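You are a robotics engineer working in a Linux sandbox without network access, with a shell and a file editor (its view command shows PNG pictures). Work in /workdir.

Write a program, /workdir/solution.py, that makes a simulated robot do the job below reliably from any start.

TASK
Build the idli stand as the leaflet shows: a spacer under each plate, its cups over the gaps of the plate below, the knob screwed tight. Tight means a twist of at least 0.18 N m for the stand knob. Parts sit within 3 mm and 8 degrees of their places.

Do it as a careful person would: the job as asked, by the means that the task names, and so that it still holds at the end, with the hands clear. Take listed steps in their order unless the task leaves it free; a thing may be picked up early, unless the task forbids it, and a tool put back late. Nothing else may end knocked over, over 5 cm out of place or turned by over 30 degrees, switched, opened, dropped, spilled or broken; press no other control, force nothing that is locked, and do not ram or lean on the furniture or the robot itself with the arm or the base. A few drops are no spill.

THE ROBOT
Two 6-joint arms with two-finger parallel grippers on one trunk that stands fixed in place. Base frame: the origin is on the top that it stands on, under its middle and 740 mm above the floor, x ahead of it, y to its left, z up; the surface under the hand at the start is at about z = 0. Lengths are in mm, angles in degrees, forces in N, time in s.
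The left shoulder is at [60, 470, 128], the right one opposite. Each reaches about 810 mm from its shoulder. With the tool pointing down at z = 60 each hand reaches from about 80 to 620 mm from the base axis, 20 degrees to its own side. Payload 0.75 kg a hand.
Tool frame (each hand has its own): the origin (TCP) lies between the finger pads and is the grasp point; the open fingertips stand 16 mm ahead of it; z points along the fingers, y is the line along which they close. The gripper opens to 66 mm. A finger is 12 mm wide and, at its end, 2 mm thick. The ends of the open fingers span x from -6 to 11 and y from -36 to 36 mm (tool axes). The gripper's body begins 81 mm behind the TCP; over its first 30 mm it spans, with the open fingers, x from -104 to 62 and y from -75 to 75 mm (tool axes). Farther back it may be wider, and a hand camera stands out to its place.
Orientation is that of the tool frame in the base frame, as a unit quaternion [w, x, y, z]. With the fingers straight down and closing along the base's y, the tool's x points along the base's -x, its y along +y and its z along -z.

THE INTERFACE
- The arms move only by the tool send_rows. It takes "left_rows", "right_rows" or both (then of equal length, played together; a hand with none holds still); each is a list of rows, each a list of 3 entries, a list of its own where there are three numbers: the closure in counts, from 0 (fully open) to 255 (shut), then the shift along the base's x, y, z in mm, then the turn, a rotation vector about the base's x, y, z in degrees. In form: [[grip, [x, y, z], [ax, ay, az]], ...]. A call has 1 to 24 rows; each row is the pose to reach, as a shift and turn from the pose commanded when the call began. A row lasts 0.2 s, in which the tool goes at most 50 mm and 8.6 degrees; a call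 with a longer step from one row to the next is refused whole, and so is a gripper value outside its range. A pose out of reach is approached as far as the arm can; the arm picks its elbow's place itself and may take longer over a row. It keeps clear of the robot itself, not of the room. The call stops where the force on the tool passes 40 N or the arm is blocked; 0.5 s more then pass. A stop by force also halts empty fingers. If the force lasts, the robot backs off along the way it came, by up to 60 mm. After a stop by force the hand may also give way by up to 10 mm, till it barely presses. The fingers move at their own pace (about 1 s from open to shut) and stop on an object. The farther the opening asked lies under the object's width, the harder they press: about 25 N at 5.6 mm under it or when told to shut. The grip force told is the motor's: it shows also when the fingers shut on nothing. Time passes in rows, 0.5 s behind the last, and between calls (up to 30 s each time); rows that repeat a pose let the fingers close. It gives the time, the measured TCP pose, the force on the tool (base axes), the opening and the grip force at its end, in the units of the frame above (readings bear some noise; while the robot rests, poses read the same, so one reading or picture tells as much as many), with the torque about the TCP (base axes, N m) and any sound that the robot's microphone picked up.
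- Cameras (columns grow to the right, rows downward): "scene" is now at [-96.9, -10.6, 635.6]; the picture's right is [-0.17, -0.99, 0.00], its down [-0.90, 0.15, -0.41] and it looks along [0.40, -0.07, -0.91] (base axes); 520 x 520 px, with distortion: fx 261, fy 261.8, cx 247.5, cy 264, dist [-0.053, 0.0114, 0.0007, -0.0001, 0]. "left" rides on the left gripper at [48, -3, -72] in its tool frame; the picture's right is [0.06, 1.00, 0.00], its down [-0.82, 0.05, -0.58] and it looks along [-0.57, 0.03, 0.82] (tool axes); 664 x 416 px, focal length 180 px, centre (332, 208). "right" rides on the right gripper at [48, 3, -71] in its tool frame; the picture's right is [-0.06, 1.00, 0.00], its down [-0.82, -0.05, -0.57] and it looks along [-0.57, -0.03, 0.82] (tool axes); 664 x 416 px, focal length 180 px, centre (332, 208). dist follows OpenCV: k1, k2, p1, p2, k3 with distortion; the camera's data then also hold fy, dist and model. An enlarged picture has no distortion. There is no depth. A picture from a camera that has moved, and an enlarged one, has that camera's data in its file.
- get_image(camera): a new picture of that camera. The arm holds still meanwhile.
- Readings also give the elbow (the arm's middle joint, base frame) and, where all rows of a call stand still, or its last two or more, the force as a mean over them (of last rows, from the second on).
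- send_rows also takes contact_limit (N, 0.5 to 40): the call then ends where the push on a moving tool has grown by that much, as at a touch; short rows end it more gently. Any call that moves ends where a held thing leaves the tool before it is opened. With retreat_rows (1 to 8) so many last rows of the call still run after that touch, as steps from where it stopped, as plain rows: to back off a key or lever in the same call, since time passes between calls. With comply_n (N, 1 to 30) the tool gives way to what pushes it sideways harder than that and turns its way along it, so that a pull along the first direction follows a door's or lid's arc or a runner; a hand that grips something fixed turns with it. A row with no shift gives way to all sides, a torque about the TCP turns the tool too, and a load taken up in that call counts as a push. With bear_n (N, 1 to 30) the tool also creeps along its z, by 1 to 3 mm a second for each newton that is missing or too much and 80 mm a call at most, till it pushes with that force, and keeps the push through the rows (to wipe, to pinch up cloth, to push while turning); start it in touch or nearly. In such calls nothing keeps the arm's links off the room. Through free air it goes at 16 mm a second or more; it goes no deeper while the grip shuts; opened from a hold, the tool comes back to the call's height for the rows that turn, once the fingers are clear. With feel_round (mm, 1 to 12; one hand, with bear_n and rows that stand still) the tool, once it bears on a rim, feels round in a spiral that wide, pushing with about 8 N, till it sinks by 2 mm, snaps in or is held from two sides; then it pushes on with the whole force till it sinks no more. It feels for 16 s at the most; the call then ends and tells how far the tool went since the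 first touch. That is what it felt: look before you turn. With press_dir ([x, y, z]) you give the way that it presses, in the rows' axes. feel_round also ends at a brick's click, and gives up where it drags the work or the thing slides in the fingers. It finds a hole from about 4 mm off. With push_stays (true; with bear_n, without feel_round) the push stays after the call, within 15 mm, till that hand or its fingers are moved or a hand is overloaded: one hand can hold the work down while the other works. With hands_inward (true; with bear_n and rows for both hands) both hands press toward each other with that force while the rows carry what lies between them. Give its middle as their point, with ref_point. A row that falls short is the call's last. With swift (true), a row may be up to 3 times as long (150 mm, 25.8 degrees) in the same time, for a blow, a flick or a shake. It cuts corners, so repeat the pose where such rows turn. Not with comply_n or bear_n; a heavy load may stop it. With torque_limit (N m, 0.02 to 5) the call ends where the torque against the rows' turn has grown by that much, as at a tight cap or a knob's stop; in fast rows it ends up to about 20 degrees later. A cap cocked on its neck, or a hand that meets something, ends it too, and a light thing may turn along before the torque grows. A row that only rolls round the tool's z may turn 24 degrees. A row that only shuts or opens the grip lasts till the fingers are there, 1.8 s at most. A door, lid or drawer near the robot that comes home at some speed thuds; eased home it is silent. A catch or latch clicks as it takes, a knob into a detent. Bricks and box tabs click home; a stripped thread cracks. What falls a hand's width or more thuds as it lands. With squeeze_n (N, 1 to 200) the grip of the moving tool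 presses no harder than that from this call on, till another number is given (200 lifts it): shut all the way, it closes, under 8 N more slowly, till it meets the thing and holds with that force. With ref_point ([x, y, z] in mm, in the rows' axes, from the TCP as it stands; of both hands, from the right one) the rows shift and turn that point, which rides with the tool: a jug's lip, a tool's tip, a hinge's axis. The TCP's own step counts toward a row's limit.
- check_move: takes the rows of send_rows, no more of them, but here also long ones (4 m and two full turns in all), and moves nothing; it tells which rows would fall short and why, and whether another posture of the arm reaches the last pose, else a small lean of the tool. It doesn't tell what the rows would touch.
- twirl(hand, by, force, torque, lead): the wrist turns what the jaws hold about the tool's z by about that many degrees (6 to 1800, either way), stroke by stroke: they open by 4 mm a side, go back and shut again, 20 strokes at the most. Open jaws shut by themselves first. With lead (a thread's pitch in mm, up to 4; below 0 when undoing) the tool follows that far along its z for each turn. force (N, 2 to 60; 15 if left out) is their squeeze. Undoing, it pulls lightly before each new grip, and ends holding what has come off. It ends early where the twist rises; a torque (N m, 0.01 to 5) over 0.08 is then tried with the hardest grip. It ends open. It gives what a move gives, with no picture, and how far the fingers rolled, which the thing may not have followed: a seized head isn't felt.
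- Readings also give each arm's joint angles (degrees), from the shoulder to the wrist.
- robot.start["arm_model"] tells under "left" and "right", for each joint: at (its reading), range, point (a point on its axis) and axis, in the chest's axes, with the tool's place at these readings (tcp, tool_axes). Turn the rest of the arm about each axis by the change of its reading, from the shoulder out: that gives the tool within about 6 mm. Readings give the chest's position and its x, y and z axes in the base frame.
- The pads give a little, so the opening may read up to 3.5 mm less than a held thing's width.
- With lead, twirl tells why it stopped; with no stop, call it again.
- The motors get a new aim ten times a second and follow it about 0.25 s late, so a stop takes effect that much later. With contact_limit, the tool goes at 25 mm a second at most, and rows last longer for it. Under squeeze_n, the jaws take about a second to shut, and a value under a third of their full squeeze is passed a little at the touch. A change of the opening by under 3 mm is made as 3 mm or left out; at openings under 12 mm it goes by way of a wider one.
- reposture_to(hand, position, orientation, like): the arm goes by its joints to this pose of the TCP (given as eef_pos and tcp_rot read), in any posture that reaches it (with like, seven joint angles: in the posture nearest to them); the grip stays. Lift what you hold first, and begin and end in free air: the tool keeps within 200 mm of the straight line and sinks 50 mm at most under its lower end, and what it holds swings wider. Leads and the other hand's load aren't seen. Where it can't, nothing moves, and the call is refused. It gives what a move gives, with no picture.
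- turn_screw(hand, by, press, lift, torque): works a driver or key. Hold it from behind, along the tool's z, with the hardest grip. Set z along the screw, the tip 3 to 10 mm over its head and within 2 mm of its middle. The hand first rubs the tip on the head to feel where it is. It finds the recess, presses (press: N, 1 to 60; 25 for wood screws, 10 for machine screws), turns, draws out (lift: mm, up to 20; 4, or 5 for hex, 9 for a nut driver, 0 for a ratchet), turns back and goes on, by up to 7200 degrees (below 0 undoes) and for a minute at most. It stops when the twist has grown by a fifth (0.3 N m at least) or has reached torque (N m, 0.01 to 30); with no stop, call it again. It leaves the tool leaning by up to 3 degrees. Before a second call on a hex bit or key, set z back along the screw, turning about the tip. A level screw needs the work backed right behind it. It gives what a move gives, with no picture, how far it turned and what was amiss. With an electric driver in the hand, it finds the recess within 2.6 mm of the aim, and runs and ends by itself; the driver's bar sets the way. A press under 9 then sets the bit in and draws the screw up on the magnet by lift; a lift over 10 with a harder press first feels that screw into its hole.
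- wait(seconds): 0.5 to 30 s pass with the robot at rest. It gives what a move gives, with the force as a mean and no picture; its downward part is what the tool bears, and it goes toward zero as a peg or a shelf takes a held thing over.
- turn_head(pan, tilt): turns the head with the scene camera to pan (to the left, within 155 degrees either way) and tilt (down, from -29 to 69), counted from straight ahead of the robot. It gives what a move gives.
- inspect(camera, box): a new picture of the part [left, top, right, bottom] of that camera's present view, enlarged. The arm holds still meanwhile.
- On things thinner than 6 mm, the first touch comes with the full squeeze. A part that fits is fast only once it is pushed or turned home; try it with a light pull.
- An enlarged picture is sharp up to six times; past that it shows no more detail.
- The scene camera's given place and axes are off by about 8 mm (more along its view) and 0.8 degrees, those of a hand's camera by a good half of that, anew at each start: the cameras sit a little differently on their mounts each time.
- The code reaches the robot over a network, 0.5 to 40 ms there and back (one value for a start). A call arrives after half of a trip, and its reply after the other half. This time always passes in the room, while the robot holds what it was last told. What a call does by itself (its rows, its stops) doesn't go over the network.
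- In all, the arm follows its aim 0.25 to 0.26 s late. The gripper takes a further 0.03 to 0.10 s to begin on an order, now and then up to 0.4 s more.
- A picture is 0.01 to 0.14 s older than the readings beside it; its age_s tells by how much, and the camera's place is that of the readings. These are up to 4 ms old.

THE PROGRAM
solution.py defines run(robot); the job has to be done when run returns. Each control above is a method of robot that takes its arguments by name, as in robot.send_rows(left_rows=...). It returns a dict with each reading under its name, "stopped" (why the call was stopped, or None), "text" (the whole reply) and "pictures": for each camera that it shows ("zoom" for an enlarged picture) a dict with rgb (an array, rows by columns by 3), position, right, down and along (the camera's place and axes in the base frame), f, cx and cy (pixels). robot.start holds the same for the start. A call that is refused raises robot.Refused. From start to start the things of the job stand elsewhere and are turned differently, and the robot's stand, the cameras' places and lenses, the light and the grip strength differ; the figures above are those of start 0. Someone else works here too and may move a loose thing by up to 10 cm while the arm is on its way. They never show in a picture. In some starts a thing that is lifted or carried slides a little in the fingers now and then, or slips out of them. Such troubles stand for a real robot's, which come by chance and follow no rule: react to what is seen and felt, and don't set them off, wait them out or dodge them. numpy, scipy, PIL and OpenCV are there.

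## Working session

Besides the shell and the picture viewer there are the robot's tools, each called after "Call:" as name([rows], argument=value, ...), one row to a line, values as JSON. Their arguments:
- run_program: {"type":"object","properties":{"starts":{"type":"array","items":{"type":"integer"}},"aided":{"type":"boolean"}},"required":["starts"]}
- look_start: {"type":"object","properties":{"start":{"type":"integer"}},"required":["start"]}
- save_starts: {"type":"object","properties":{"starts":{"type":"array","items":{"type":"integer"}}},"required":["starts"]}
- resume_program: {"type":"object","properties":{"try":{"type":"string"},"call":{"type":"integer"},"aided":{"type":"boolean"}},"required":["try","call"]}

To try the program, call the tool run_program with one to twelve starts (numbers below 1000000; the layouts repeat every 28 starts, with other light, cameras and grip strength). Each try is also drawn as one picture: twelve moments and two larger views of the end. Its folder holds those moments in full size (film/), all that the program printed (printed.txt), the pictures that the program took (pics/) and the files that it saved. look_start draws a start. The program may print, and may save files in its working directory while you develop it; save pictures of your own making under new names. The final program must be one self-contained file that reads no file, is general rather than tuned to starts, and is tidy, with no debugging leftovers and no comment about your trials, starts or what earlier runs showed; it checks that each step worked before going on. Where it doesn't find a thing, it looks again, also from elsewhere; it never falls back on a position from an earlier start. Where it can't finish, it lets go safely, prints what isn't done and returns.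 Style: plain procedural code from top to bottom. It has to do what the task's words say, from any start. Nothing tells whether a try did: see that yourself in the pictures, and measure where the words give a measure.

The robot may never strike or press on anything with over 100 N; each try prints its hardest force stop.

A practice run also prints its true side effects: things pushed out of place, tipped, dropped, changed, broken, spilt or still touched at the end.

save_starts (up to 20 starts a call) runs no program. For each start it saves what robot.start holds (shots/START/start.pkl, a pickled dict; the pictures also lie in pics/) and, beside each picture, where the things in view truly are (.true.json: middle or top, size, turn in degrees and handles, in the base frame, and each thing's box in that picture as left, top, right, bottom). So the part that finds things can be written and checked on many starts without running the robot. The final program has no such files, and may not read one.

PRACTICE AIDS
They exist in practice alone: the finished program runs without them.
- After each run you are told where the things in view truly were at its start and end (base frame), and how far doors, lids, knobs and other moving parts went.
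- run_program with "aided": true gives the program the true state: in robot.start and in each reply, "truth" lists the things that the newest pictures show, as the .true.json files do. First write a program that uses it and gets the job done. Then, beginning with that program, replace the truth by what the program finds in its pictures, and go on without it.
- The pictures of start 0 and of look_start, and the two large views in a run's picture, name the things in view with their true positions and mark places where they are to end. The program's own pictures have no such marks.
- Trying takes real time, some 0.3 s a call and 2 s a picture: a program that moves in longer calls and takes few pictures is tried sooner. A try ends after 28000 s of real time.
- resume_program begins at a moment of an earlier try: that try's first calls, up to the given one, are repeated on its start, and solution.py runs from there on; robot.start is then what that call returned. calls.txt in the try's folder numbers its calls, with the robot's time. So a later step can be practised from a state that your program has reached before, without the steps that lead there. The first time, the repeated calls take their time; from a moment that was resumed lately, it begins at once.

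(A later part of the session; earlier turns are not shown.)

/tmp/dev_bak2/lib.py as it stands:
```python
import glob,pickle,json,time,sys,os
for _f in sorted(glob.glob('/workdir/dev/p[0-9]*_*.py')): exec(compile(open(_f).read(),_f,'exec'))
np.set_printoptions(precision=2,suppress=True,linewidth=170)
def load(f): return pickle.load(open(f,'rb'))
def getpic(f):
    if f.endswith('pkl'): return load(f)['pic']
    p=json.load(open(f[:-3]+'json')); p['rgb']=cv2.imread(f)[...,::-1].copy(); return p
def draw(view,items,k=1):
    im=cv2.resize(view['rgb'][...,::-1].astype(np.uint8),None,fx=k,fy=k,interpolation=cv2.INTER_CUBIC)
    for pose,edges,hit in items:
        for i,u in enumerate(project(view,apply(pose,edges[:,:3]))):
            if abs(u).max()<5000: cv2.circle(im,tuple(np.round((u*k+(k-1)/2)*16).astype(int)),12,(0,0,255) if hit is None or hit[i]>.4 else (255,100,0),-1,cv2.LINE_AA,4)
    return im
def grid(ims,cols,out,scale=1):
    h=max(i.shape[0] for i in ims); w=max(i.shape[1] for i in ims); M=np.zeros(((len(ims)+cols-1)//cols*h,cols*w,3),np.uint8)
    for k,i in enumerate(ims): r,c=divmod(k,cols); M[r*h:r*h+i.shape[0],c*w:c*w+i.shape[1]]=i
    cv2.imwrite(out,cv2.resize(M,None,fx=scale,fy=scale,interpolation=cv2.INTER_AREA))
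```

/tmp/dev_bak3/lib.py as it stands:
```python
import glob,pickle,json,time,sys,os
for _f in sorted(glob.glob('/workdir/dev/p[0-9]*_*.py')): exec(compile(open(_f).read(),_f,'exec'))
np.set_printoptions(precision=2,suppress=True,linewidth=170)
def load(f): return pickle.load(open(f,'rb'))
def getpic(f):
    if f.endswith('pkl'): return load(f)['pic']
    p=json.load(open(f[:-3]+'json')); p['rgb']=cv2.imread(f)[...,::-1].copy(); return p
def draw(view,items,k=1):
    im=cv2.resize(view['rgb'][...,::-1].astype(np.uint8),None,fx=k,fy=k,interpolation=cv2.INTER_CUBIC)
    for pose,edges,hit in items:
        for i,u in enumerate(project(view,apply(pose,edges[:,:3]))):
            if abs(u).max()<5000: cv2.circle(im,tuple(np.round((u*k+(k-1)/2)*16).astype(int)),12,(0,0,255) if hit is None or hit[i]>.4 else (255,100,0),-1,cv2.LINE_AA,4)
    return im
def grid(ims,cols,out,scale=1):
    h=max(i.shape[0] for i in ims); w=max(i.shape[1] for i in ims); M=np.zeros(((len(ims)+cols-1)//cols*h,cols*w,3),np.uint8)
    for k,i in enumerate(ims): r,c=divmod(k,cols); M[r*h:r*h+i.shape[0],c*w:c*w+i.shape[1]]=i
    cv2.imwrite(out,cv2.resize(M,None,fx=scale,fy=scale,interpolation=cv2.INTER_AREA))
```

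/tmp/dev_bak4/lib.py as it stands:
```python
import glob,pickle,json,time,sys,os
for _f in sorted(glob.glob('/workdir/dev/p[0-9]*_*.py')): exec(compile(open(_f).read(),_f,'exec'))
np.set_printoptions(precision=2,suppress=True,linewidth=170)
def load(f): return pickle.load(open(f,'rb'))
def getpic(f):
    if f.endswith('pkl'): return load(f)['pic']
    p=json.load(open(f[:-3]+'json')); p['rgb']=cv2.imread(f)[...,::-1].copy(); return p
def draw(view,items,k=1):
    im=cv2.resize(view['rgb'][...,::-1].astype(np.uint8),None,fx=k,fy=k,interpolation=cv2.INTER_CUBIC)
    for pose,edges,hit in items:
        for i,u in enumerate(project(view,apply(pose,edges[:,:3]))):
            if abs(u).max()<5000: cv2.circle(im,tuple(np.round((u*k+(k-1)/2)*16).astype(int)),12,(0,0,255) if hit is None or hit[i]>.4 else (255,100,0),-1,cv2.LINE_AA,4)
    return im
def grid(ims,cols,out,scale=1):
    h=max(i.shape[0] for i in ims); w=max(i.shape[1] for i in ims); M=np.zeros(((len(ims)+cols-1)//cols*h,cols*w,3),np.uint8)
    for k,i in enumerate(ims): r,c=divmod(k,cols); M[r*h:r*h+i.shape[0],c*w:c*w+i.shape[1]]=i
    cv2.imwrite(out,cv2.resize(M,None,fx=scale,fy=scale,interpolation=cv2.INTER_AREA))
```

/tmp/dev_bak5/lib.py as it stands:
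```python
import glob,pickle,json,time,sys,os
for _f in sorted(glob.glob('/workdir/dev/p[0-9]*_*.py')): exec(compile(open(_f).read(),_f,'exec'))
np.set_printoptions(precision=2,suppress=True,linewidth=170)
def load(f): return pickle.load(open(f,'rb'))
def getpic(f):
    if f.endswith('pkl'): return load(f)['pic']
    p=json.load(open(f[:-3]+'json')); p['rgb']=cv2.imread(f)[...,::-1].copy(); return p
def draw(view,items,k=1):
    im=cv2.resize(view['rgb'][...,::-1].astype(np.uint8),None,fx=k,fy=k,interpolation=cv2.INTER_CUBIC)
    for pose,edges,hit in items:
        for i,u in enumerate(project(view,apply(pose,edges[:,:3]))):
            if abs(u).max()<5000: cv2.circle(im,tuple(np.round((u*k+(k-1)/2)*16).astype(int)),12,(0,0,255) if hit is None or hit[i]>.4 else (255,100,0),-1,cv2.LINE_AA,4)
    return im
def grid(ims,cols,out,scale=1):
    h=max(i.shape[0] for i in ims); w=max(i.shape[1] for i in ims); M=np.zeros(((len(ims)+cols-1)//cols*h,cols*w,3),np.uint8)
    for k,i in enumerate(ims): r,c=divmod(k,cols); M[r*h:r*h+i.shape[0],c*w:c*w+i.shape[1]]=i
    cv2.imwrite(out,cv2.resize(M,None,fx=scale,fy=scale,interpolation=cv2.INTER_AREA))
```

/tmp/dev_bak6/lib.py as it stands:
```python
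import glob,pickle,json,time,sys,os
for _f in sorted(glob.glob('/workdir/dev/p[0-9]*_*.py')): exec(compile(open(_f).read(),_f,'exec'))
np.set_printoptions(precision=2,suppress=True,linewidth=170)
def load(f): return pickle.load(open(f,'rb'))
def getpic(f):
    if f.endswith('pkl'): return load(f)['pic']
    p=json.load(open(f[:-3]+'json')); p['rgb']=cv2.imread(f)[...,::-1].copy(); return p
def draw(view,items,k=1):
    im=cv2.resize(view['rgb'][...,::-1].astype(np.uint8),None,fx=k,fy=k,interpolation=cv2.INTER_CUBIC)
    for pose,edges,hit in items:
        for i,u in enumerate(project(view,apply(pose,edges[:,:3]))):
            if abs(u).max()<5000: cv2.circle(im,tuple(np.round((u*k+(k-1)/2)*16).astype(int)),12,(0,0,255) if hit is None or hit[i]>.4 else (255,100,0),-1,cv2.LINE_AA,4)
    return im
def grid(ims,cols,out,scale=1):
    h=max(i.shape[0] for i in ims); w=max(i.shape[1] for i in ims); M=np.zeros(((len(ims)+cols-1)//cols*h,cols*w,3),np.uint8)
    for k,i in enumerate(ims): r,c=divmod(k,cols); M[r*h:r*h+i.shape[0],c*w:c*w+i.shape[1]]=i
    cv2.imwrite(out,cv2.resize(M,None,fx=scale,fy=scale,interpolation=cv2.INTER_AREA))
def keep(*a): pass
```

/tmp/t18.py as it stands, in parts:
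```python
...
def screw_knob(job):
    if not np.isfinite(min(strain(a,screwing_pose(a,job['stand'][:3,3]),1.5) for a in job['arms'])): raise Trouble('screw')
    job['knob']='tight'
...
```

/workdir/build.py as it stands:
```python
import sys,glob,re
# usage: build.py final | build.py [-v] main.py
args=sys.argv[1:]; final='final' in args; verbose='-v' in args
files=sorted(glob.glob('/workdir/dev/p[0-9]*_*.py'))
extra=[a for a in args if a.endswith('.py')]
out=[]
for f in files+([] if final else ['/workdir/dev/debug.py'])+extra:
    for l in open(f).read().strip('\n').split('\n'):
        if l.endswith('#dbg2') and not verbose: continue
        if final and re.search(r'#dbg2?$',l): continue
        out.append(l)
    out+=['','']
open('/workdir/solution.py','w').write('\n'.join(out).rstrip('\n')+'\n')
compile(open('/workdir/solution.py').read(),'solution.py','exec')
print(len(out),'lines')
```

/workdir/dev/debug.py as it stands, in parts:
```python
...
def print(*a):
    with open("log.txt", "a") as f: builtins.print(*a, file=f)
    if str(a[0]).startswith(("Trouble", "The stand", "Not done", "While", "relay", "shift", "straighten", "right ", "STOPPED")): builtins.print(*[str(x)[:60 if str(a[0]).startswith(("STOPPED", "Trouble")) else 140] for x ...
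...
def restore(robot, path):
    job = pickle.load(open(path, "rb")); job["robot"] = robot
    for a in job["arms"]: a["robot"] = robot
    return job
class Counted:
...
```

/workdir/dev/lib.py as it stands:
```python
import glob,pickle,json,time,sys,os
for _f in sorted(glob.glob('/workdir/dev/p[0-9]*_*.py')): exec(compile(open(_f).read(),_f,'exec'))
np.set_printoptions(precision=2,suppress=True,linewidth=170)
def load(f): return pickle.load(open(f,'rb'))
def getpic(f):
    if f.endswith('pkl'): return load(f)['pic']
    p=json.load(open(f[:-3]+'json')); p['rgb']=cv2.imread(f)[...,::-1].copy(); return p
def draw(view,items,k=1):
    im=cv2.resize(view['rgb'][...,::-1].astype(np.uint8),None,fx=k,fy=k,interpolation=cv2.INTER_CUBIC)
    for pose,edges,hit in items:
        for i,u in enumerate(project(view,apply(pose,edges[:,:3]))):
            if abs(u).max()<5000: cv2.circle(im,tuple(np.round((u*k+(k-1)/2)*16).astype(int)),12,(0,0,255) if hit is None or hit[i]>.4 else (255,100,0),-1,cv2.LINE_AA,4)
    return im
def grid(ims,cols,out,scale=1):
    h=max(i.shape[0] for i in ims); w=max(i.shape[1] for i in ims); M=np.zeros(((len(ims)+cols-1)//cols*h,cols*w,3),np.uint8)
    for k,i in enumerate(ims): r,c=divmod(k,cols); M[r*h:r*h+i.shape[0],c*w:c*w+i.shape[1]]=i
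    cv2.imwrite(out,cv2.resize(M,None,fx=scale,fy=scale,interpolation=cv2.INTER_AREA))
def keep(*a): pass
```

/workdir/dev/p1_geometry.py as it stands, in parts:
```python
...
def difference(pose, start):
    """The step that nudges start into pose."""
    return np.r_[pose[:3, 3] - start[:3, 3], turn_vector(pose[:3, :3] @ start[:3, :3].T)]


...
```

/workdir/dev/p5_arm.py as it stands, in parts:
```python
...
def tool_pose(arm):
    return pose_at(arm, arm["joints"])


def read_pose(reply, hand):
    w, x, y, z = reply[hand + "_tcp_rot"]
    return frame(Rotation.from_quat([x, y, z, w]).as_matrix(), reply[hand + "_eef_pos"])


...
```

```bash
cd /workdir && grep -n "" runs/038_start261/log.txt | sed -n '/knob gap/,$p' | head -90 | cut -c1-200
```

```text
419:  knob gap 7.5 0.13
420:CHECKPOINT c428 call 428
421:  rests knob [1.0, 0.43, 0.46, 0.46]
422:     k203_resting (np.float64(1.0), None)
423:  examined knob 0 [ 1.   0.5 -0. ] 0
424:knob left 8 -35 -115 0.8 t 492.0 call 430
425:     k204_knob (np.float64(0.46), None)
426:  saw knob [0.41 0.09 2.35] 0.12
427:     k205_knob (np.float64(0.53), None)
428:  saw knob [ 0.29 -0.05 -2.05] 0.32
429:  above [-0.9  0.  -5.5 -0.1 -0.2 -0.3]
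430:STOPPED stopped in row 6 (left hand): the held thing left the tool; the comman [379. 246. 204.] knob
431:Trouble: the left arm was stopped: stopped in row 6 (left hand): the held thing left the tool; the commanded pose is now the measured one
432:CHECKPOINT t441 call 441
433:     k206_plate (0.75, 12)
434:  stand [181.8   4.5 132.2] 47.9 0.07 12 0.75
435:     k207_knob None
436:  knob gap 7.5 0.13
437:  askew -0.0
438:survey [('k', [382.0, 243.0])] [[461.0, 416.0], [463.0, -8.0]]
439:     k208_plate (0.73, 12)
440:  blot knob 0.1
441:CHECKPOINT c452 call 452
442:  rests knob [1.03, 0.43, 0.47, 0.46]
443:     k209_resting (np.float64(1.03), None)
444:  examined knob 0 [ 1.   0.5 -0. ] 0
445:knob left 8 -35 -115 0.8 t 512.2 call 454
446:     k210_knob (np.float64(0.46), None)
447:  saw knob [ 0.24 -0.04  0.45] 0.06
448:     k211_knob (np.float64(0.54), None)
449:  saw knob [0.53 0.29 0.08] 0.34
450:  above [ 1.1 -0.5 -6.  -0.1  0.1 -0. ]
451:  hover [ 0.  -0.9  1.5 -0.4  0.  -0.5]
452:     k212_knob (np.float64(0.5), None)
453:     k213_knob (np.float64(0.41), None)
454:     k214_knob (np.float64(0.32), None)
455:  held knob 29.9 [ 0.38  0.33 -0.66 -0.42  0.13  0.  ]
456:     k215_plate (0.56, 8)
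457:  rod [ 0.72  0.04 -0.48] 0.1 8 0.56
458:  fed 9 [-0.63 -0.49  5.24  0.4  -0.16 -0.35]
459:  fed 15 [-0.65 -0.59  5.36  1.02  0.12 -0.51]
460:  down [-0.65 -0.5  -6.13  0.88  0.19  0.  ]
461:     k216_plate (0.7, 12)
462:  stand [182.1   4.3 132.3] 47.7 0.08 12 0.7
463:     k217_knob None
464:  knob gap 8.0 0.51
465:CHECKPOINT c480 call 480
466:     k218_knob None
467:  knob gap 8.0 0.51
468:     k219_plate (0.56, 9)
469:  rod [-2.12  2.82 -0.45] 0.1 9 0.56
470:  axis [-2.1  2.8 -0.5] 0.7 tcp [-19.3   3.4 167.7]
471:  press 15.2 30.2 558.0
472:  roll 13.0 0.03 14.1 None
473:  roll 156.0 0.01 14.0 None
474:     k220_plate (0.52, 7)
475:  rod [-0.67 -7.21  0.16] 0.15 7 0.52
476:  axis [-0.7 -7.2  0.2] -1.1 tcp [ -0.7  -6.5 156.4]
477:  press 16.7 30.2 581.3
478:  roll 14.0 0.05 14.9 None
479:  roll 155.0 0.06 12.8 None
480:     k221_plate (0.49, 7)
481:  rod [-0.11 -5.11 -0.15] 0.12 7 0.49
482:  axis [-0.1 -5.1 -0.2] -1.5 tcp [ -2.2  -5.2 149.9]
483:  press 16.0 30.2 602.1
484:  roll 14.0 0.1 15.0 None
485:  roll 155.0 0.05 12.4 None
486:     k222_plate (0.52, 7)
487:  rod [ 1.02 -7.01 -0.08] 0.19 7 0.52
488:  axis [ 1.  -7.  -0.1] -2.4 tcp [ -1.8  -3.4 152.5]
489:  press 17.1 30.2 624.9
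490:  roll 13.0 0.09 14.5 None
491:  roll 155.0 0.07 13.9 None
492:     k223_plate (0.53, 8)
493:  rod [-0.56 -4.41  0.12] 0.1 8 0.53
494:  axis [-0.6 -4.4  0.1] -1.4 tcp [ -1.4  -4.2 147.4]
495:  press 16.0 30.2 644.6
496:  roll 14.0 0.07 15.6 None
497:  roll 155.0 0.07 12.5 None
498:     k224_plate (0.54, 8)
499:  rod [-0.6  -3.65 -0.08] 0.22 8 0.54
500:  axis [-0.6 -3.7 -0.1] -0.9 tcp [ -1.5  -4.8 148.2]
501:  press 14.0 30.2 667.4
502:  roll 13.0 0.03 11.9 None
503:  roll 155.0 0.05 8.2 None
504:     k225_plate (0.54, 8)
505:  rod [-0.67 -3.64 -0.15] 0.21 8 0.54
506:  axis [-0.7 -3.6 -0.2] 0.3 tcp [ -1.1  -3.3 152.5]
507:  press 15.4 30.2 688.0
508:  roll 14.0 0.03 11.9 None
```

```bash
cd /workdir && sed -n 508,545p runs/038_start261/log.txt | cut -c1-220; echo; sed -n 545,600p runs/038_start261/calls.txt | cut -c1-260
```

```text
  roll 14.0 0.03 11.9 None
  roll 155.0 0.07 11.4 None
     k226_plate (0.55, 8)
  rod [ 0.   -5.77 -0.05] 0.12 8 0.55
  axis [ 0.  -5.8 -0.1] -2.2 tcp [ -0.5  -2.7 148.9]
  press 16.9 29.9 708.8
  roll -140.0 -0.16 3.5 stopped in row 3 (right hand): the torque grew by the amount asked; th
STOPPED stopped in row 3 (right hand): the force on the tool passed its limit  [184. -23. 151.] None
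STOPPED stopped in row 3 (right hand): the force on the tool passed its limit  [187. -17. 151.] None
     k227_plate (0.3, 4)
  rod [-3.3 14.5  0.3] 0.29 4 0.3
  axis [-3.3 14.5  0.3] -3.4 tcp [ 12.7  -3.3 122.6]
STOPPED stopped in row 3 (right hand): the force on the tool passed its limit  [190. -10. 153.] None
Trouble: the right arm was stopped: stopped in row 3 (right hand): the force on the tool passed its limit at 45 N (the readings are from after the stop); the commanded pose is now the measured one
CHECKPOINT t581 call 581
STOPPED stopped in row 4 (right hand): the force on the tool passed its limit  [197.   5. 155.] None
Trouble: the right arm was stopped: stopped in row 4 (right hand): the force on the tool passed its limit at 42 N (the readings are from after the stop); the commanded pose is now the measured one
CHECKPOINT t582 call 582
     k228_plate None
Trouble: the stand wasn't found upright
CHECKPOINT t586 call 586
     k229_plate None
Trouble: the stand wasn't found upright
CHECKPOINT t589 call 589
     k230_plate None
Trouble: the stand wasn't found upright
CHECKPOINT t591 call 591
     k231_plate None
Trouble: the stand wasn't found upright
CHECKPOINT t593 call 593
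     k232_plate None
Trouble: the stand wasn't found upright
CHECKPOINT t595 call 595
     k233_plate None
Trouble: the stand wasn't found upright
CHECKPOINT t597 call 597
     k234_plate None
Trouble: the stand wasn't found upright

545 661.0 s send_rows
546 662.0 s send_rows
547 662.9 s send_rows
548 663.8 s send_rows
549 665.1 s send_rows
550 666.3 s send_rows
551 667.4 s send_rows
552 671.9 s send_rows
553 675.9 s send_rows
554 677.0 s send_rows
555 678.1 s send_rows
556 681.8 s send_rows
557 681.8 s inspect
558 682.8 s send_rows
559 683.7 s send_rows
560 684.7 s send_rows
561 685.6 s send_rows
562 686.9 s send_rows
563 688.0 s send_rows
564 692.5 s send_rows
565 696.4 s send_rows
566 697.5 s send_rows
567 699.7 s send_rows
568 703.4 s send_rows
569 703.4 s inspect
570 704.5 s send_rows
571 705.4 s send_rows
572 706.3 s send_rows
573 707.6 s send_rows
574 708.8 s send_rows
575 710.0 s send_rows
576 711.2 s send_rows
577 712.2 s send_rows
578 713.5 s send_rows
579 715.4 s send_rows
580 715.4 s inspect
581 716.7 s send_rows
582 717.8 s send_rows
583 723.2 s send_rows
584 723.9 s reposture_to
585 723.9 s inspect
586 724.2 s inspect
587 725.8 s send_rows
588 725.8 s inspect
589 726.1 s inspect
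590 726.3 s inspect
591 726.5 s inspect
592 726.7 s inspect
593 727.0 s inspect
594 727.1 s inspect
595 727.3 s inspect
596 727.5 s inspect
597 727.7 s inspect
598 727.9 s inspect
599 728.1 s inspect
```

```bash
cd /workdir && ls runs/038_start261 | grep -v pkl | head -40; ls runs/038_start261/pics | tail -30; ls runs/038_start261/film; cat dev/x15.py; cat show.py
```

```text
c141.job
c165.job
c217.job
c243.job
c270.job
c294.job
c322.job
c371.job
c387.job
c428.job
c452.job
c480.job
calls.txt
film
film.png
log.txt
pics
printed.txt
solution.py
t175.job
t334.job
t441.job
t581.job
t582.job
t586.job
t589.job
t591.job
t593.job
t595.job
t597.job
t599.job
628_zoom.json
628_zoom.png
633_zoom.json
633_zoom.png
634_zoom.json
634_zoom.png
636_zoom.json
636_zoom.png
637_zoom.json
637_zoom.png
638_zoom.json
638_zoom.png
639_zoom.json
639_zoom.png
640_zoom.json
640_zoom.png
641_zoom.json
641_zoom.png
642_zoom.json
642_zoom.png
643_zoom.json
643_zoom.png
644_zoom.json
644_zoom.png
645_zoom.json
645_zoom.png
646_zoom.json
646_zoom.png
647_zoom.json
647_zoom.png
00_0s.png
01_23s.png
02_66s.png
03_91s.png
04_119s.png
05_170s.png
06_221s.png
07_306s.png
08_384s.png
09_476s.png
10_656s.png
11_728s.png
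def run(robot):
    robot = Counted(robot)
    job = restore(robot, "/workdir/runs/035_start257/c217.job")
    thing = loose(job, "plate")[0]
    plan = plan_feed(job, thing) or plan_feed(job, loose(job, "plate")[1])
    arm = plan["arm"]
    P = builtins.print
    P(arm["hand"], plan["lean"], plan["course"], plan["thing"]["pose"][:3, 3], arm["sag"].round(2), arm["errors"].round(1))
    forget(job, plan["thing"]); take(job, plan); look_at_load(arm); find_stand(job, job["plates"])
    yaw = end_yaw(plan) + wrap(yaw_of(top_plate(job)) + 45 - end_yaw(plan), 90)
    hover = tool_over(arm, rod_tip(job), yaw, 20)
    P("sag", arm["sag"].round(2), "hover", hover[:3, 3].round(1), "tool", tool_pose(arm)[:3, 3].round(1))
    travel(arm, hover, max(205, hover[2, 3]))
    e = LOG[-1]
    for c in e["cmd"]: P((shifted(forward(arm, c - e["sag"] + arm["offsets"]), arm["shift"]))[:3, 3].round(1), c.round(1))
    P("miss", miss(arm, hover).round(1), arm["sag"].round(2), robot.truth)
    P(look_at_load(arm).round(1), robot.truth)
# show.py out cols scale files... : kept sightings with their fitted outline
exec(open('/workdir/dev/lib.py').read())
ims=[]
for f in sys.argv[4:]:
    d=load(f); v=d['view']; v['rgb']=v['rgb'].astype(np.float32); fit=d['fit']; items=[]
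    kind=f.rsplit('_',1)[1][:-4]
    if fit:
        e={'plate':lambda p:PLATE_EDGES,'spacer':spacer_edges,'knob':knob_edges}.get(kind,lambda p:PLATE_EDGES)(fit['pose'])
        items=[(fit['pose'],e,fit['hit'] if len(fit['hit'])==len(e) else None)]
    im=draw(v,items); cv2.putText(im,os.path.basename(f)[:-4]+(' %.2f'%fit['score'] if fit else ' -'),(5,18),0,0.6,(0,255,255),2); ims.append(im)
grid(ims,int(sys.argv[2]),sys.argv[1],float(sys.argv[3]))
```

```bash
cd /workdir && python3 show.py /tmp/o.png 2 0.9 runs/038_start261/k225_plate.pkl runs/038_start261/k226_plate.pkl runs/038_start261/k227_plate.pkl runs/038_start261/k228_plate.pkl
```

```text
(no output)
```

View /tmp/o.png

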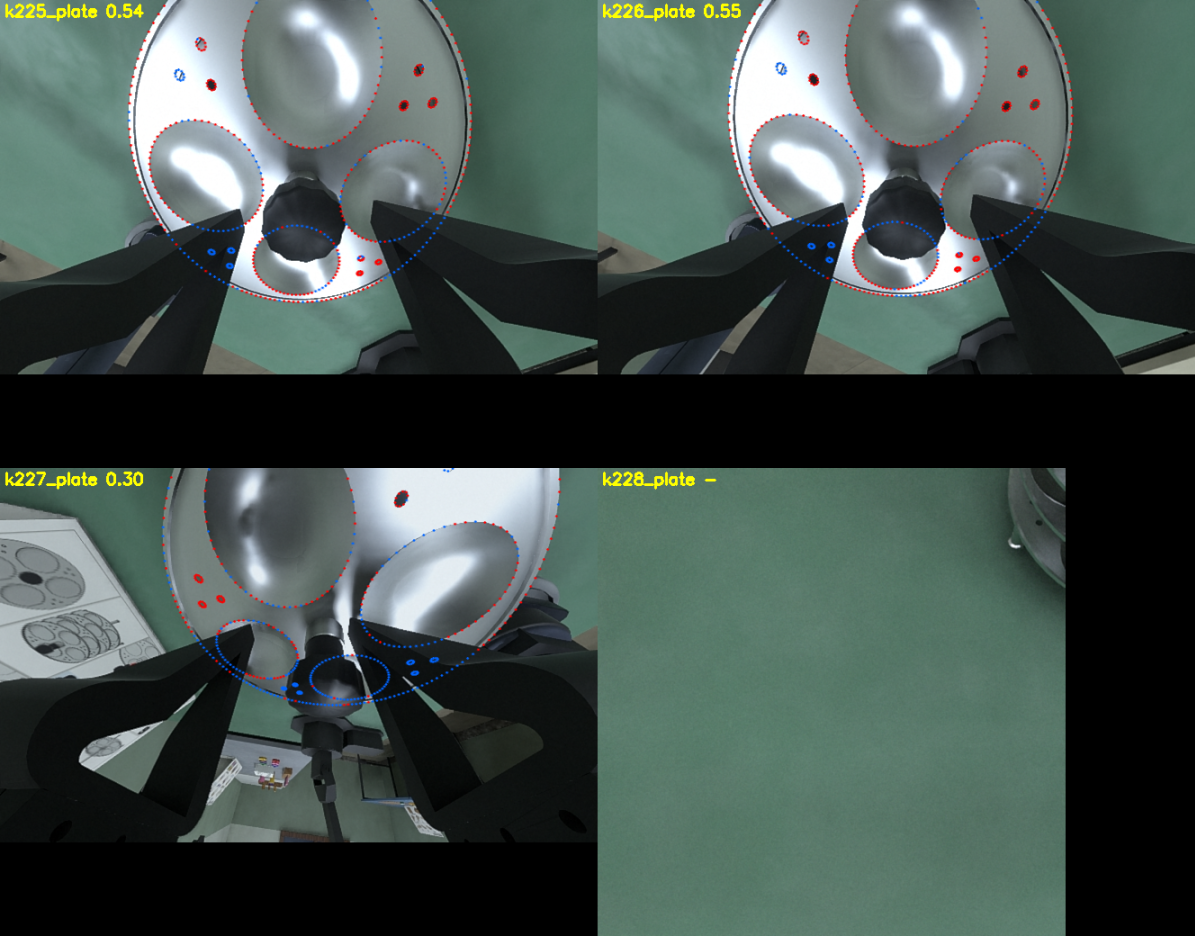

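```bash
cd /workdir && cat > dev/x17.py <<'EOF'
_take = take_readings
def take_readings(arm, reply):
    before = arm["command"]
    _take(arm, reply)
    h = arm["hand"]
    print("   R", arm["robot"].count, "cmd-read", difference(before, read_pose(reply, h)).round(1), "z", tool_pose(arm)[:3, 3].round(1), "F", reply[h + "_force"], "sag", arm["sag"].round(2), "j", arm["joints"].round(1), arm["width"])
    if reply["stopped"]: print("   TEXT", reply["text"][:600])
def run(robot):
    robot = Counted(robot)
    robot.count = 480
    job = restore(robot, "/workdir/runs/038_start261/c480.job")
    try:
        screw_knob(job)
    except Trouble as t:
        print("Trouble", t)
EOF
python3 build.py dev/x17.py
```

```text
2234 lines
```

Call:
resume_program(try="038_start261", call=480)

```text
start 261: the program ran to its end; ended at 711 s after 95 calls; force stops 2, the hardest at 43 N; side effects: idli plate1 is still touched; idli knob is still touched; picture: runs/039_start261/film.png
truly, at the start (base frame, mm): idli stand base middle [191.0, 16.0, 79.0], turned -88.0 degrees; spacer middle [297.0, 284.0, 8.0], turned -133.0 degrees; idli plate middle [137.0, 271.0, 13.0], turned 32.0 degrees; spacer middle [314.0, 218.0, 8.0], turned 175.0 degrees; idli plate middle [110.0, -182.0, 13.0], turned -94.0 degrees; spacer middle [283.0, -165.0, 8.0], turned -41.0 degrees; idli plate middle [459.0, -228.0, 13.0], turned 78.0 degrees; stand knob middle [387.0, 243.0, 17.0], turned -22.0 degrees; leaflet middle [559.0, 200.0, 133.0], turned -90.0 degrees
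truly, at the end (base frame, mm): idli stand base middle [173.0, 14.0, 79.0], turned -101.0 degrees; spacer middle [173.0, 14.0, 120.0], turned -144.0 degrees; idli plate middle [173.0, 14.0, 65.0], turned 33.0 degrees; spacer middle [173.0, 14.0, 86.0], turned 74.0 degrees; idli plate middle [173.0, 14.0, 133.0], turned -148.0 degrees; spacer middle [173.0, 14.0, 52.0], turned -5.0 degrees; idli plate middle [173.0, 14.0, 99.0], turned 78.0 degrees; stand knob middle [173.0, 14.0, 162.0], turned -120.0 degrees; leaflet middle [559.0, 200.0, 133.0], turned -90.0 degrees
STOPPED stopped in row 3 (right hand): the force on the tool passed  [180. -11. 166.] None
STOPPED stopped in row 3 (right hand): the force on the tool passed  [187.   5. 149.] None
Trouble the stand isn't where it was seen
```

```bash
cd /workdir && cut -c1-230 runs/039_start261/log.txt | grep -v "k[0-9][0-9][0-9]_" | (head -36; echo ...; tail -34)
```

```text
  knob gap 8.0 0.52
   R 482 cmd-read [ 12.9   9.6 -89.   -0.5  -0.1  -0.8] z [163.5   8.7 197.4] F [0.3, -4.2, -1.2] sag [  0.89   2.83  15.57  -0.21 -17.52   1.48] j [76.2 39.8 43.7  0.2 99.6  1. ] 65.9
   R 483 cmd-read [ 15.8   7.7 -89.4   3.1  -1.3  -0.3] z [160.5  10.6 197.3] F [-0.6, -3.0, -1.4] sag [ -0.92   3.09  12.06  -0.14 -14.81  -0.21] j [  76.4   43.8   37.     0.6  106.  -154.2] 65.9
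  rod [-1.96  2.53 -0.48] 0.17 8 0.54
  axis [-2.   2.5 -0.5] 0.8 tcp [-19.6   3.7 167.5]
   R 485 cmd-read [ 19.4   4.5 -81.1   3.5  -1.5  -1.3] z [172.9   4.6 181.5] F [0.4, 4.2, 1.1] sag [ -0.92   3.09  12.06  -0.14 -14.81  -0.21] j [  74.9   41.9   43.3    0.5  101.  -156.4] 65.9
   R 486 cmd-read [ 20.4   3.5 -81.5   3.4  -1.5  -1.8] z [174.3   4.7 178.8] F [1.8, 3.6, 0.7] sag [ -1.18   2.15  13.11  -0.23 -16.45  -0.27] j [  74.7   40.5   46.1    0.4   98.  -156.3] 65.9
   R 487 cmd-read [ 19.8   3.8 -81.3   3.4  -1.6  -1.5] z [176.6   5.4 180. ] F [-0.1, 2.3, 1.1] sag [ -1.4    1.74  13.56  -0.27 -17.38  -0.27] j [  74.4   40.1   46.5    0.7   97.2 -156.1] 65.9
   R 488 cmd-read [ 20.5   3.1 -81.2   3.5  -1.7  -1.1] z [177.9   6.4 180.8] F [1.0, 3.8, 0.7] sag [ -1.48   1.48  13.84  -0.37 -17.96  -0.35] j [  74.4   40.    46.5    0.5   96.8 -156.3] 65.9
   R 489 cmd-read [ 20.2   3.2 -82.2   3.3  -1.3  -1.6] z [179.1   6.3 182.3] F [1.4, 4.3, 0.8] sag [ -1.55   1.26  14.13  -0.43 -18.4   -0.43] j [  74.4   39.5   47.     0.1   96.2 -156.3] 65.9
   R 490 cmd-read [ 20.1   3.3 -82.4   3.1  -1.4  -1.6] z [179.2   6.2 182.5] F [0.9, 3.8, -1.0] sag [ -1.63   1.22  14.22  -0.35 -18.58  -0.42] j [  74.3   39.3   47.2    0.3   95.9 -156.4] 30.2
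   R 491 cmd-read [  15.1   -0.  -108.9   -0.6   -0.1   -1. ] z [179.1   4.2 182.2] F [3.0, 8.0, 16.6] sag [ -1.63   1.22  14.22  -0.35 -18.58  -0.42] j [  74.3   38.6   48.6    0.2   95.  -156.3] 30.2
  press 16.6 30.2 557.9
   R 492 cmd-read [  14.8    1.3 -107.1   -3.6    1.4   -1.4] z [179.4   2.9 180.9] F [1.9, 5.7, 14.6] sag [ -1.63   1.22  14.22  -0.35 -18.58  -0.42] j [74.4 35.5 53.8 -0.4 89.6 13.5] 30.2
  roll 14.0 0.05 14.6 None
   R 493 cmd-read [  15.4    3.5 -106.7   -0.1    1.5   -1.8] z [178.7   0.7 180. ] F [0.1, 0.8, 14.1] sag [ -1.63   1.22  14.22  -0.35 -18.58  -0.42] j [ 74.9  37.7  50.4  -1.5  94.1 155. ] 30.2
  roll 155.0 0.03 14.1 None
   R 494 cmd-read [ 15.    3.9 -88.9   2.3  -0.   -0.7] z [179.6  -1.1 179.8] F [1.1, 5.6, 5.3] sag [ -1.63   1.22  14.22  -0.35 -18.58  -0.42] j [ 75.1  37.1  51.4  -2.4  93.5 155.1] 30.2
   R 495 cmd-read [ 14.8   3.1 -88.7   2.    0.   -0.7] z [179.8  -0.3 179.6] F [1.1, 1.6, 1.2] sag [ -1.63   1.22  14.22  -0.35 -18.58  -0.42] j [ 75.1  37.1  51.5  -2.4  93.2 155.1] 54.4
   R 496 cmd-read [ 17.1   7.8 -89.1   2.9  -1.5  -0.7] z [177.6  -5.1 179.8] F [-1.6, -1.8, 0.1] sag [ -1.63   1.22  14.22  -0.35 -18.58  -0.42] j [  74.7   36.9   51.7   -1.1   94.3 -155.3] 54.4
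  rod [-0.64 -6.7   0.18] 0.19 6 0.47
  axis [-0.6 -6.7  0.2] -0.6 tcp [ -1.9  -5.2 149.8]
   R 498 cmd-read [ 20.    7.7 -89.    2.8  -1.   -1.3] z [178.5  -2.9 183.7] F [-1.5, -3.1, -0.6] sag [ -1.63   1.22  14.22  -0.35 -18.58  -0.42] j [  74.1   37.1   50.6    0.3   94.8 -155.9] 54.4
   R 499 cmd-read [ 18.3   8.4 -90.1   3.   -1.3  -1.2] z [178.9  -1.  184.1] F [-1.4, -2.7, -0.8] sag [ -1.64   1.48  13.93  -0.32 -18.6   -0.4 ] j [  74.1   37.5   49.9    0.3   95.  -156. ] 54.4
   R 500 cmd-read [ 17.3   5.7 -89.5   2.2  -1.   -1.3] z [179.3  -0.1 180.3] F [0.3, 1.3, 2.0] sag [ -1.63   1.57  13.94  -0.35 -18.72  -0.4 ] j [  74.1   37.5   50.7    0.3   93.9 -156. ] 54.4
   R 501 cmd-read [ 17.7   5.9 -89.6   2.6  -1.2  -1.3] z [178.9  -0.3 180.4] F [-0.6, -0.3, -0.2] sag [ -1.63   1.7   13.6   -0.34 -18.4   -0.39] j [  74.1   37.7   50.3    0.4   94.5 -156. ] 30.2
   R 502 cmd-read [  15.1   -0.4 -109.2   -0.9   -0.1   -1.3] z [178.7  -2.  180.3] F [2.6, 8.7, 17.1] sag [ -1.63   1.7   13.6   -0.34 -18.4   -0.39] j [  74.    36.8   51.7    0.5   93.4 -156. ] 30.2
  press 17.1 30.2 578.9
   R 503 cmd-read [  14.3    0.8 -106.9   -3.7    1.3   -1.2] z [179.5  -3.2 178.5] F [1.3, 5.9, 14.2] sag [ -1.63   1.7   13.6   -0.34 -18.4   -0.39] j [74.1 34.1 56.5 -0.1 88.2 14.1] 30.2
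  roll 14.0 0.05 14.2 None
   R 504 cmd-read [  14.7    2.6 -106.5   -0.1    1.4   -1.6] z [179.1  -5.  177.6] F [0.3, 1.6, 13.1] sag [ -1.63   1.7   13.6   -0.34 -18.4   -0.39] j [ 74.6  36.4  52.9  -1.2  92.9 155.1] 30.2
  roll 155.0 0.05 13.1 None
   R 505 cmd-read [ 15.8   2.7 -89.4   2.2   0.1  -0.9] z [179.1  -5.3 177.5] F [0.6, 4.6, 3.0] sag [ -1.63   1.7   13.6   -0.34 -18.4   -0.39] j [ 75.   36.1  53.5  -2.3  92.3 155.3] 30.2
   R 506 cmd-read [ 15.6   1.9 -89.3   1.9   0.1  -0.9] z [179.3  -4.5 177.4] F [-0.5, 2.1, 1.6] sag [ -1.63   1.7   13.6   -0.34 -18.4   -0.39] j [ 74.9  36.   53.6  -2.1  92.  155.2] 54.4
   R 507 cmd-read [ 16.9   9.7 -88.9   2.6  -1.4  -0.5] z [178.1 -12.4 176.8] F [-1.1, -3.5, -1.2] sag [ -1.63   1.7   13.6   -0.34 -18.4   -0.39] j [  74.3   35.1   55.2   -0.9   92.4 -155.2] 54.4
  rod [-0.46 -5.2  -0.06] 0.15 7 0.5
...
left_elbow: [25.9, 473.0, 432.0]
right_eef_pos: [191.1, -20.7, 165.9]
right_tcp_rot: [-0.033, 0.914, 0.405, 0.019]
right_force: [-1.0, -1.1, -0.2]
right_moment: [0.23, -0.04, 0.04]
right_gripper_width: 27.7
right_gripper_force: 33.2
right_joint angles: [73.4, 19.1, 0.0, 76.1, 0.8, 80.4, -154.5]
right_elbow: [104.0, -322.0, 392.1]
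right j
STOPPED stopped in row 3 (right hand): the force on the tool passed its limit  [180. -11. 166.] None
   R 572 cmd-read [  8.8 -17.1 -69.6  -7.    2.2  -1.2] z [186.8   4.8 148.5] F [-1.4, -1.7, -2.0] sag [ -1.7    2.76  12.47  -0.34 -18.28  -0.44] j [  73.4   27.8   73.3    0.4   64.8 -154.4] 23.4
   TEXT time: 708.2
left_eef_pos: [323.4, 453.9, 291.9]
left_tcp_rot: [0.012, 0.013, 1.0, 0.023]
left_force: [-0.2, 0.2, 0.3]
left_moment: [-0.01, 0.02, 0.02]
left_gripper_width: 54.0
left_gripper_force: 0.1
left_joint angles: [5.6, -17.6, 0.0, 96.2, -2.7, 100.4, 3.6]
left_elbow: [25.9, 473.0, 432.0]
right_eef_pos: [198.0, -4.4, 146.6]
right_tcp_rot: [-0.095, 0.908, 0.401, 0.077]
right_force: [-1.4, -1.7, -2.0]
right_moment: [0.45, -0.11, 0.04]
right_gripper_width: 23.4
right_gripper_force: 32.6
right_joint angles: [73.3, 16.6, 0.0, 84.6, 0.4, 64.7, -154.6]
right_elbow: [101.1, -333.1, 398.9]
right jo
STOPPED stopped in row 3 (right hand): the force on the tool passed its limit  [187.   5. 149.] None
   R 573 cmd-read [ 3.6 -2.7 -2.6 -0.6 -0.5 -0.5] z [183.2   7.5 151.2] F [-1.5, 0.8, 1.6] sag [ -1.7    3.43  12.9   -0.34 -18.28  -0.44] j [  73.6   27.8   73.     1.1   64.7 -154.8] 54.4
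   R 574 cmd-read [-2.1  1.9 -4.5  2.2  0.6  0.4] z [188.9   3.  152.8] F [-1.1, -4.4, 1.9] sag [ -1.7    3.43  12.9   -0.34 -18.28  -0.44] j [ 73.6  28.6  70.9  -1.1  68.3 -28.7] 54.4
Trouble the stand isn't where it was seen
```

```bash
cd /workdir && grep -n "OUT OF\|STOPPED\|Trouble\|relay\|shift\|CHECKPOINT" runs/038_start261/log.txt | head -40 | cut -c1-250; cat > /tmp/t20.py <<'EOF'
exec(open('/workdir/dev/lib.py').read())
import glob,pickle,sys,re
np.set_printoptions(suppress=True, linewidth=200)
for d in sys.argv[1:]:
    fs=sorted(glob.glob(d+'/*.job'),key=lambda f:int(re.findall(r'(\d+)\.job',f)[0]))
    for f in fs:
        j=pickle.load(open(f,'rb'))
        s=''
        for a in j['arms']:
            s+=' | %s %s %s'%(a['hand'][0],difference(a['command'],read_pose(a['reply'],a['hand']))[:3].round(),a['sag'].round(1))
        print(f.split('/')[-1],s)
EOF
python3 /tmp/t20.py runs/038_start261 runs/038_start281
```

```text
34:relay plate right -30 21 13 [   8.         -243.05363636   12.        ] 4.7
48:shift drag right -30 18 [  73. -250.   20.] [  28. -250.   20.] 3.9
57:shift set [('p', [-5.0, -243.0])]
101:CHECKPOINT c141 call 141
128:CHECKPOINT c165 call 165
135:STOPPED stopped in row 5 (left hand): the held thing left the tool; the comman [134. 267.  55.] plate
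136:Trouble: the left arm was stopped: stopped in row 5 (left hand): the held thing left the tool; the commanded pose is now the measured one
137:CHECKPOINT t175 call 175
179:CHECKPOINT c217 call 217
210:CHECKPOINT c243 call 243
238:CHECKPOINT c270 call 270
269:CHECKPOINT c294 call 294
297:CHECKPOINT c322 call 322
298:relay plate right -37 16 -6 [340. -90.  12.] 5.9
308:STOPPED stopped in row 6 (right hand): the held thing left the tool; the comma [   5. -238.  195.] plate
309:Trouble: the right arm was stopped: stopped in row 6 (right hand): the held thing left the tool; the commanded pose is now the measured one
310:CHECKPOINT t334 call 334
345:CHECKPOINT c371 call 371
346:relay plate right -37 15 -6 [340. -90.  12.] 5.4
356:OUT OF REACH time: 422.1
366:OUT OF REACH time: 432.6
376:CHECKPOINT c387 call 387
420:CHECKPOINT c428 call 428
430:STOPPED stopped in row 6 (left hand): the held thing left the tool; the comman [379. 246. 204.] knob
431:Trouble: the left arm was stopped: stopped in row 6 (left hand): the held thing left the tool; the commanded pose is now the measured one
432:CHECKPOINT t441 call 441
441:CHECKPOINT c452 call 452
465:CHECKPOINT c480 call 480
515:STOPPED stopped in row 3 (right hand): the force on the tool passed its limit  [184. -23. 151.] None
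516:STOPPED stopped in row 3 (right hand): the force on the tool passed its limit  [187. -17. 151.] None
520:STOPPED stopped in row 3 (right hand): the force on the tool passed its limit  [190. -10. 153.] None
521:Trouble: the right arm was stopped: stopped in row 3 (right hand): the force on the tool passed its limit at 45 N (the readings are from after the stop); the commanded pose is now the measured one
522:CHECKPOINT t581 call 581
523:STOPPED stopped in row 4 (right hand): the force on the tool passed its limit  [197.   5. 155.] None
524:Trouble: the right arm was stopped: stopped in row 4 (right hand): the force on the tool passed its limit at 42 N (the readings are from after the stop); the commanded pose is now the measured one
525:CHECKPOINT t582 call 582
527:Trouble: the stand wasn't found upright
528:CHECKPOINT t586 call 586
530:Trouble: the stand wasn't found upright
531:CHECKPOINT t589 call 589
c141.job  | l [3. 1. 6.] [ 0.1 -0.6 -0.7  0.1 -0.   0.2] | r [ 2. -2.  6.] [-0.1 -0.8 -0.5  0.1  0.   0.2]
c165.job  | l [3. 1. 6.] [ 0.1 -0.6 -0.7  0.1 -0.   0.2] | r [-1. -2.  4.] [-0.  -0.3 -0.7  0.1 -0.1  0. ]
t175.job  | l [1. 1. 5.] [ 0.1 -0.4 -0.   0.1  0.  -0.2] | r [-1. -2.  4.] [-0.  -0.3 -0.7  0.1 -0.1  0. ]
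c217.job  | l [-0.  0.  1.] [0. 0. 0. 0. 0. 0.] | r [-1. -2.  4.] [-0.  -0.3 -0.7  0.1 -0.1  0. ]
c243.job  | l [-1.  3.  3.] [ 0.2 -0.4 -0.5 -0.1 -0.4  0. ] | r [-1. -2.  4.] [-0.  -0.3 -0.7  0.1 -0.1  0. ]
c270.job  | l [-2.  2.  6.] [ 0.  -0.3 -0.9 -0.   0.2  0. ] | r [-1. -2.  4.] [-0.  -0.3 -0.7  0.1 -0.1  0. ]
c294.job  | l [-2.  2.  6.] [ 0.  -0.3 -0.9 -0.   0.2  0. ] | r [-2. -3.  4.] [-0.3 -0.6 -0.4  0.  -0.2  0.5]
c322.job  | l [-2.  3.  5.] [ 0.  -0.3 -0.7  0.2  0.  -0.1] | r [-2. -3.  4.] [-0.3 -0.6 -0.4  0.  -0.2  0.5]
t334.job  | l [-2.  3.  5.] [ 0.  -0.3 -0.7  0.2  0.  -0.1] | r [-0.  0.  4.] [-0.  -0.5 -0.1  0.   0.1  0.4]
c371.job  | l [-2.  3.  5.] [ 0.  -0.3 -0.7  0.2  0.  -0.1] | r [-0.  0.  1.] [0. 0. 0. 0. 0. 0.]
c387.job  | l [-2.  3.  5.] [ 0.  -0.3 -0.7  0.2  0.  -0.1] | r [ 16.   5. -93.] [  1.1   2.6  14.7  -0.7 -15.9   1.2]
c428.job  | l [-2.  3.  5.] [ 0.  -0.3 -0.7  0.2  0.  -0.1] | r [ 17.   5. -95.] [  0.9   2.8  15.6  -0.2 -17.5   1.5]
t441.job  | l [-0.  1.  9.] [ 0.1 -1.  -0.1  0.1  0.1 -0.1] | r [ 17.   5. -95.] [  0.9   2.8  15.6  -0.2 -17.5   1.5]
c452.job  | l [0. 0. 1.] [0. 0. 0. 0. 0. 0.] | r [ 17.   5. -95.] [  0.9   2.8  15.6  -0.2 -17.5   1.5]
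c480.job  | l [-3.  2.  5.] [ 0.1 -0.4 -0.6 -0.1  0.  -0.1] | r [ 17.   5. -95.] [  0.9   2.8  15.6  -0.2 -17.5   1.5]
t581.job  | l [-3.  2.  5.] [ 0.1 -0.4 -0.6 -0.1  0.  -0.1] | r [0. 0. 0.] [ -1.6   4.   13.   -0.4 -18.3  -0.3]
t582.job  | l [-3.  2.  5.] [ 0.1 -0.4 -0.6 -0.1  0.  -0.1] | r [0. 0. 0.] [ -1.6   4.   13.   -0.4 -18.3  -0.3]
t586.job  | l [-3.  2.  5.] [ 0.1 -0.4 -0.6 -0.1  0.  -0.1] | r [1. 0. 1.] [0. 0. 0. 0. 0. 0.]
t589.job  | l [-3.  2.  5.] [ 0.1 -0.4 -0.6 -0.1  0.  -0.1] | r [-1.  2. 10.] [-0.1 -0.2 -0.5  0.1  0.2  0. ]
t591.job  | l [-3.  2.  5.] [ 0.1 -0.4 -0.6 -0.1  0.  -0.1] | r [-1.  2. 10.] [-0.1 -0.2 -0.5  0.1  0.2  0. ]
t593.job  | l [-3.  2.  5.] [ 0.1 -0.4 -0.6 -0.1  0.  -0.1] | r [-1.  2. 10.] [-0.1 -0.2 -0.5  0.1  0.2  0. ]
t595.job  | l [-3.  2.  5.] [ 0.1 -0.4 -0.6 -0.1  0.  -0.1] | r [-1.  2. 10.] [-0.1 -0.2 -0.5  0.1  0.2  0. ]
t597.job  | l [-3.  2.  5.] [ 0.1 -0.4 -0.6 -0.1  0.  -0.1] | r [-1.  2. 10.] [-0.1 -0.2 -0.5  0.1  0.2  0. ]
t599.job  | l [-3.  2.  5.] [ 0.1 -0.4 -0.6 -0.1  0.  -0.1] | r [-1.  2. 10.] [-0.1 -0.2 -0.5  0.1  0.2  0. ]
c157.job  | l [2. 2. 6.] [ 0.1 -0.8 -0.4 -0.1 -0.1  0.2] | r [-2. -4.  5.] [-0.3 -0.1 -1.5 -0.1  0.3 -0.4]
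c185.job  | l [2. 2. 6.] [ 0.1 -0.8 -0.4 -0.1 -0.1  0.2] | r [-3. -1.  5.] [-0.  -0.4 -0.8  0.1  0.  -0. ]
c211.job  | l [2. 2. 6.] [ 0.1 -0.8 -0.4 -0.1 -0.1  0.2] | r [-1. -1.  5.] [-0.  -0.3 -0.9  0.1  0.  -0.2]
c236.job  | l [-2.  3.  6.] [ 0.3 -0.3 -0.9  0.1  0.2 -0.3] | r [-1. -1.  5.] [-0.  -0.3 -0.9  0.1  0.  -0.2]
c263.job  | l [-2.  3.  6.] [ 0.3 -0.3 -0.9  0.1  0.2 -0.3] | r [-3. -0.  6.] [ 0.3 -0.5 -0.8  0.   0.1  0.2]
t277.job  | l [-0. -0.  7.] [ 0.  -0.3 -0.4 -0.1  0.2  0. ] | r [-3. -0.  6.] [ 0.3 -0.5 -0.8  0.   0.1  0.2]
c318.job  | l [ 0. -0.  1.] [0. 0. 0. 0. 0. 0.] | r [-3. -0.  6.] [ 0.3 -0.5 -0.8  0.   0.1  0.2]
c343.job  | l [-1.  2.  4.] [ 0.2 -0.2 -0.8 -0.   0.1 -0.2] | r [-3. -0.  6.] [ 0.3 -0.5 -0.8  0.   0.1  0.2]
c357.job  | l [2. 2. 6.] [-0.  -0.8 -0.5  0.   0.  -0.1] | r [-3. -0.  6.] [ 0.3 -0.5 -0.8  0.   0.1  0.2]
c382.job  | l [ 0.  2. 10.] [ 0.  -0.3 -0.7  0.  -0.   0.1] | r [-3. -0.  6.] [ 0.3 -0.5 -0.8  0.   0.1  0.2]
t401.job  | l [ 0.  2. 10.] [ 0.  -0.3 -0.7  0.  -0.   0.1] | r [-230.  -44. -168.] [  4.5 -17.5  49.   22.2 -24.9 -49. ]
t402.job  | l [ 0.  2. 10.] [ 0.  -0.3 -0.7  0.  -0.   0.1] | r [-230.  -44. -168.] [  4.5 -17.5  49.   22.2 -24.9 -49. ]
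t403.job  | l [ 0.  2. 10.] [ 0.  -0.3 -0.7  0.  -0.   0.1] | r [-230.  -44. -168.] [  4.5 -17.5  49.   22.2 -24.9 -49. ]
t404.job  | l [ 0.  2. 10.] [ 0.  -0.3 -0.7  0.  -0.   0.1] | r [-230.  -44. -168.] [  4.5 -17.5  49.   22.2 -24.9 -49. ]
t405.job  | l [ 0.  2. 10.] [ 0.  -0.3 -0.7  0.  -0.   0.1] | r [-230.  -44. -168.] [  4.5 -17.5  49.   22.2 -24.9 -49. ]
t406.job  | l [ 0.  2. 10.] [ 0.  -0.3 -0.7  0.  -0.   0.1] | r [-230.  -44. -168.] [  4.5 -17.5  49.   22.2 -24.9 -49. ]
t407.job  | l [ 0.  2. 10.] [ 0.  -0.3 -0.7  0.  -0.   0.1] | r [-230.  -44. -168.] [  4.5 -17.5  49.   22.2 -24.9 -49. ]
t408.job  | l [ 0.  2. 10.] [ 0.  -0.3 -0.7  0.  -0.   0.1] | r [-230.  -44. -168.] [  4.5 -17.5  49.   22.2 -24.9 -49. ]
t409.job  | l [ 0.  2. 10.] [ 0.  -0.3 -0.7  0.  -0.   0.1] | r [-230.  -44. -168.] [  4.5 -17.5  49.   22.2 -24.9 -49. ]
t410.job  | l [ 0.  2. 10.] [ 0.  -0.3 -0.7  0.  -0.   0.1] | r [-230.  -44. -168.] [  4.5 -17.5  49.   22.2 -24.9 -49. ]
t411.job  | l [ 0.  2. 10.] [ 0.  -0.3 -0.7  0.  -0.   0.1] | r [-230.  -44. -168.] [  4.5 -17.5  49.   22.2 -24.9 -49. ]
```

```bash
cd /workdir && sed -n 344,378p runs/038_start261/log.txt | cut -c1-250; echo ------; grep -n "OUT OF" -A8 runs/038_start281/log.txt | cut -c1-250 | head -60; echo; grep -l "OUT OF" runs/0[23]*/log.txt | tr '\n' ' '
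```

```text
  blot knob 0.1
CHECKPOINT c371 call 371
relay plate right -37 15 -6 [340. -90.  12.] 5.4
     k173_plate (0.71, 10)
  saw plate [0.22 0.14 0.05] 0.08
     k174_plate (0.65, 9)
  saw plate [ 0.05  0.3  -0.15] 0.06
  above [-0.8 -0.2 -5.7  0.   0.   0.2]
     k175_plate (0.53, 7)
     k176_plate (0.53, 7)
     k177_plate None
  held plate 19.8 [-0.01  0.7   0.22 -0.15  0.04 -1.17]
OUT OF REACH time: 422.1
left_eef_pos: [323.5, 451.9, 290.7]
left_tcp_rot: [0.009, 0.015, 1.0, 0.023]
left_force: [-0.3, -0.1, 0.6]
left_moment: [-0.01, 0.05, 0.0]
left_gripper_width: 40.7
left_gripper_force: 0.1
left_joint angles: [6.0, -17.4, 0.0, 96.3, -2.8, 100.4, 3.8]
left_elbow: [27.0, 472.9, 432.0]
right_
OUT OF REACH time: 432.6
left_eef_pos: [323.5, 451.9, 290.7]
left_tcp_rot: [0.009, 0.015, 1.0, 0.023]
left_force: [-0.5, 0.0, 0.0]
left_moment: [0.0, 0.02, 0.03]
left_gripper_width: 40.7
left_gripper_force: 0.1
left_joint angles: [6.0, -17.5, 0.0, 96.3, -2.8, 100.4, 3.8]
left_elbow: [27.0, 472.9, 432.0]
right_ee
CHECKPOINT c387 call 387
plate right 0 54 39 0.8 t 436.2 call 387
     k178_plate (0.67, 11)
------
360:OUT OF REACH time: 471.4
361-left_eef_pos: [321.0, 451.3, 294.1]
362-left_tcp_rot: [0.022, 0.048, 0.998, -0.018]
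363-left_force: [0.9, 0.0, -0.3]
364-left_moment: [-0.01, -0.02, 0.0]
365-left_gripper_width: 45.1
366-left_gripper_force: 0.1
367-left_joint angles: [2.5, -18.8, 0.0, 96.8, 2.1, 99.6, -2.6]
368-left_elbow: [19.9, 472.0, 431.0]
--
370:OUT OF REACH time: 472.2
371-left_eef_pos: [321.0, 451.4, 294.2]
372-left_tcp_rot: [0.022, 0.048, 0.998, -0.018]
373-left_force: [0.9, -0.8, -0.6]
374-left_moment: [-0.03, -0.04, -0.01]
375-left_gripper_width: 45.1
376-left_gripper_force: 0.1
377-left_joint angles: [2.5, -18.8, 0.0, 96.8, 2.1, 99.6, -2.6]
378-left_elbow: [19.9, 472.0, 431.0]

runs/038_start261/log.txt runs/038_start281/log.txt runs/038_start289/log.txt 
```

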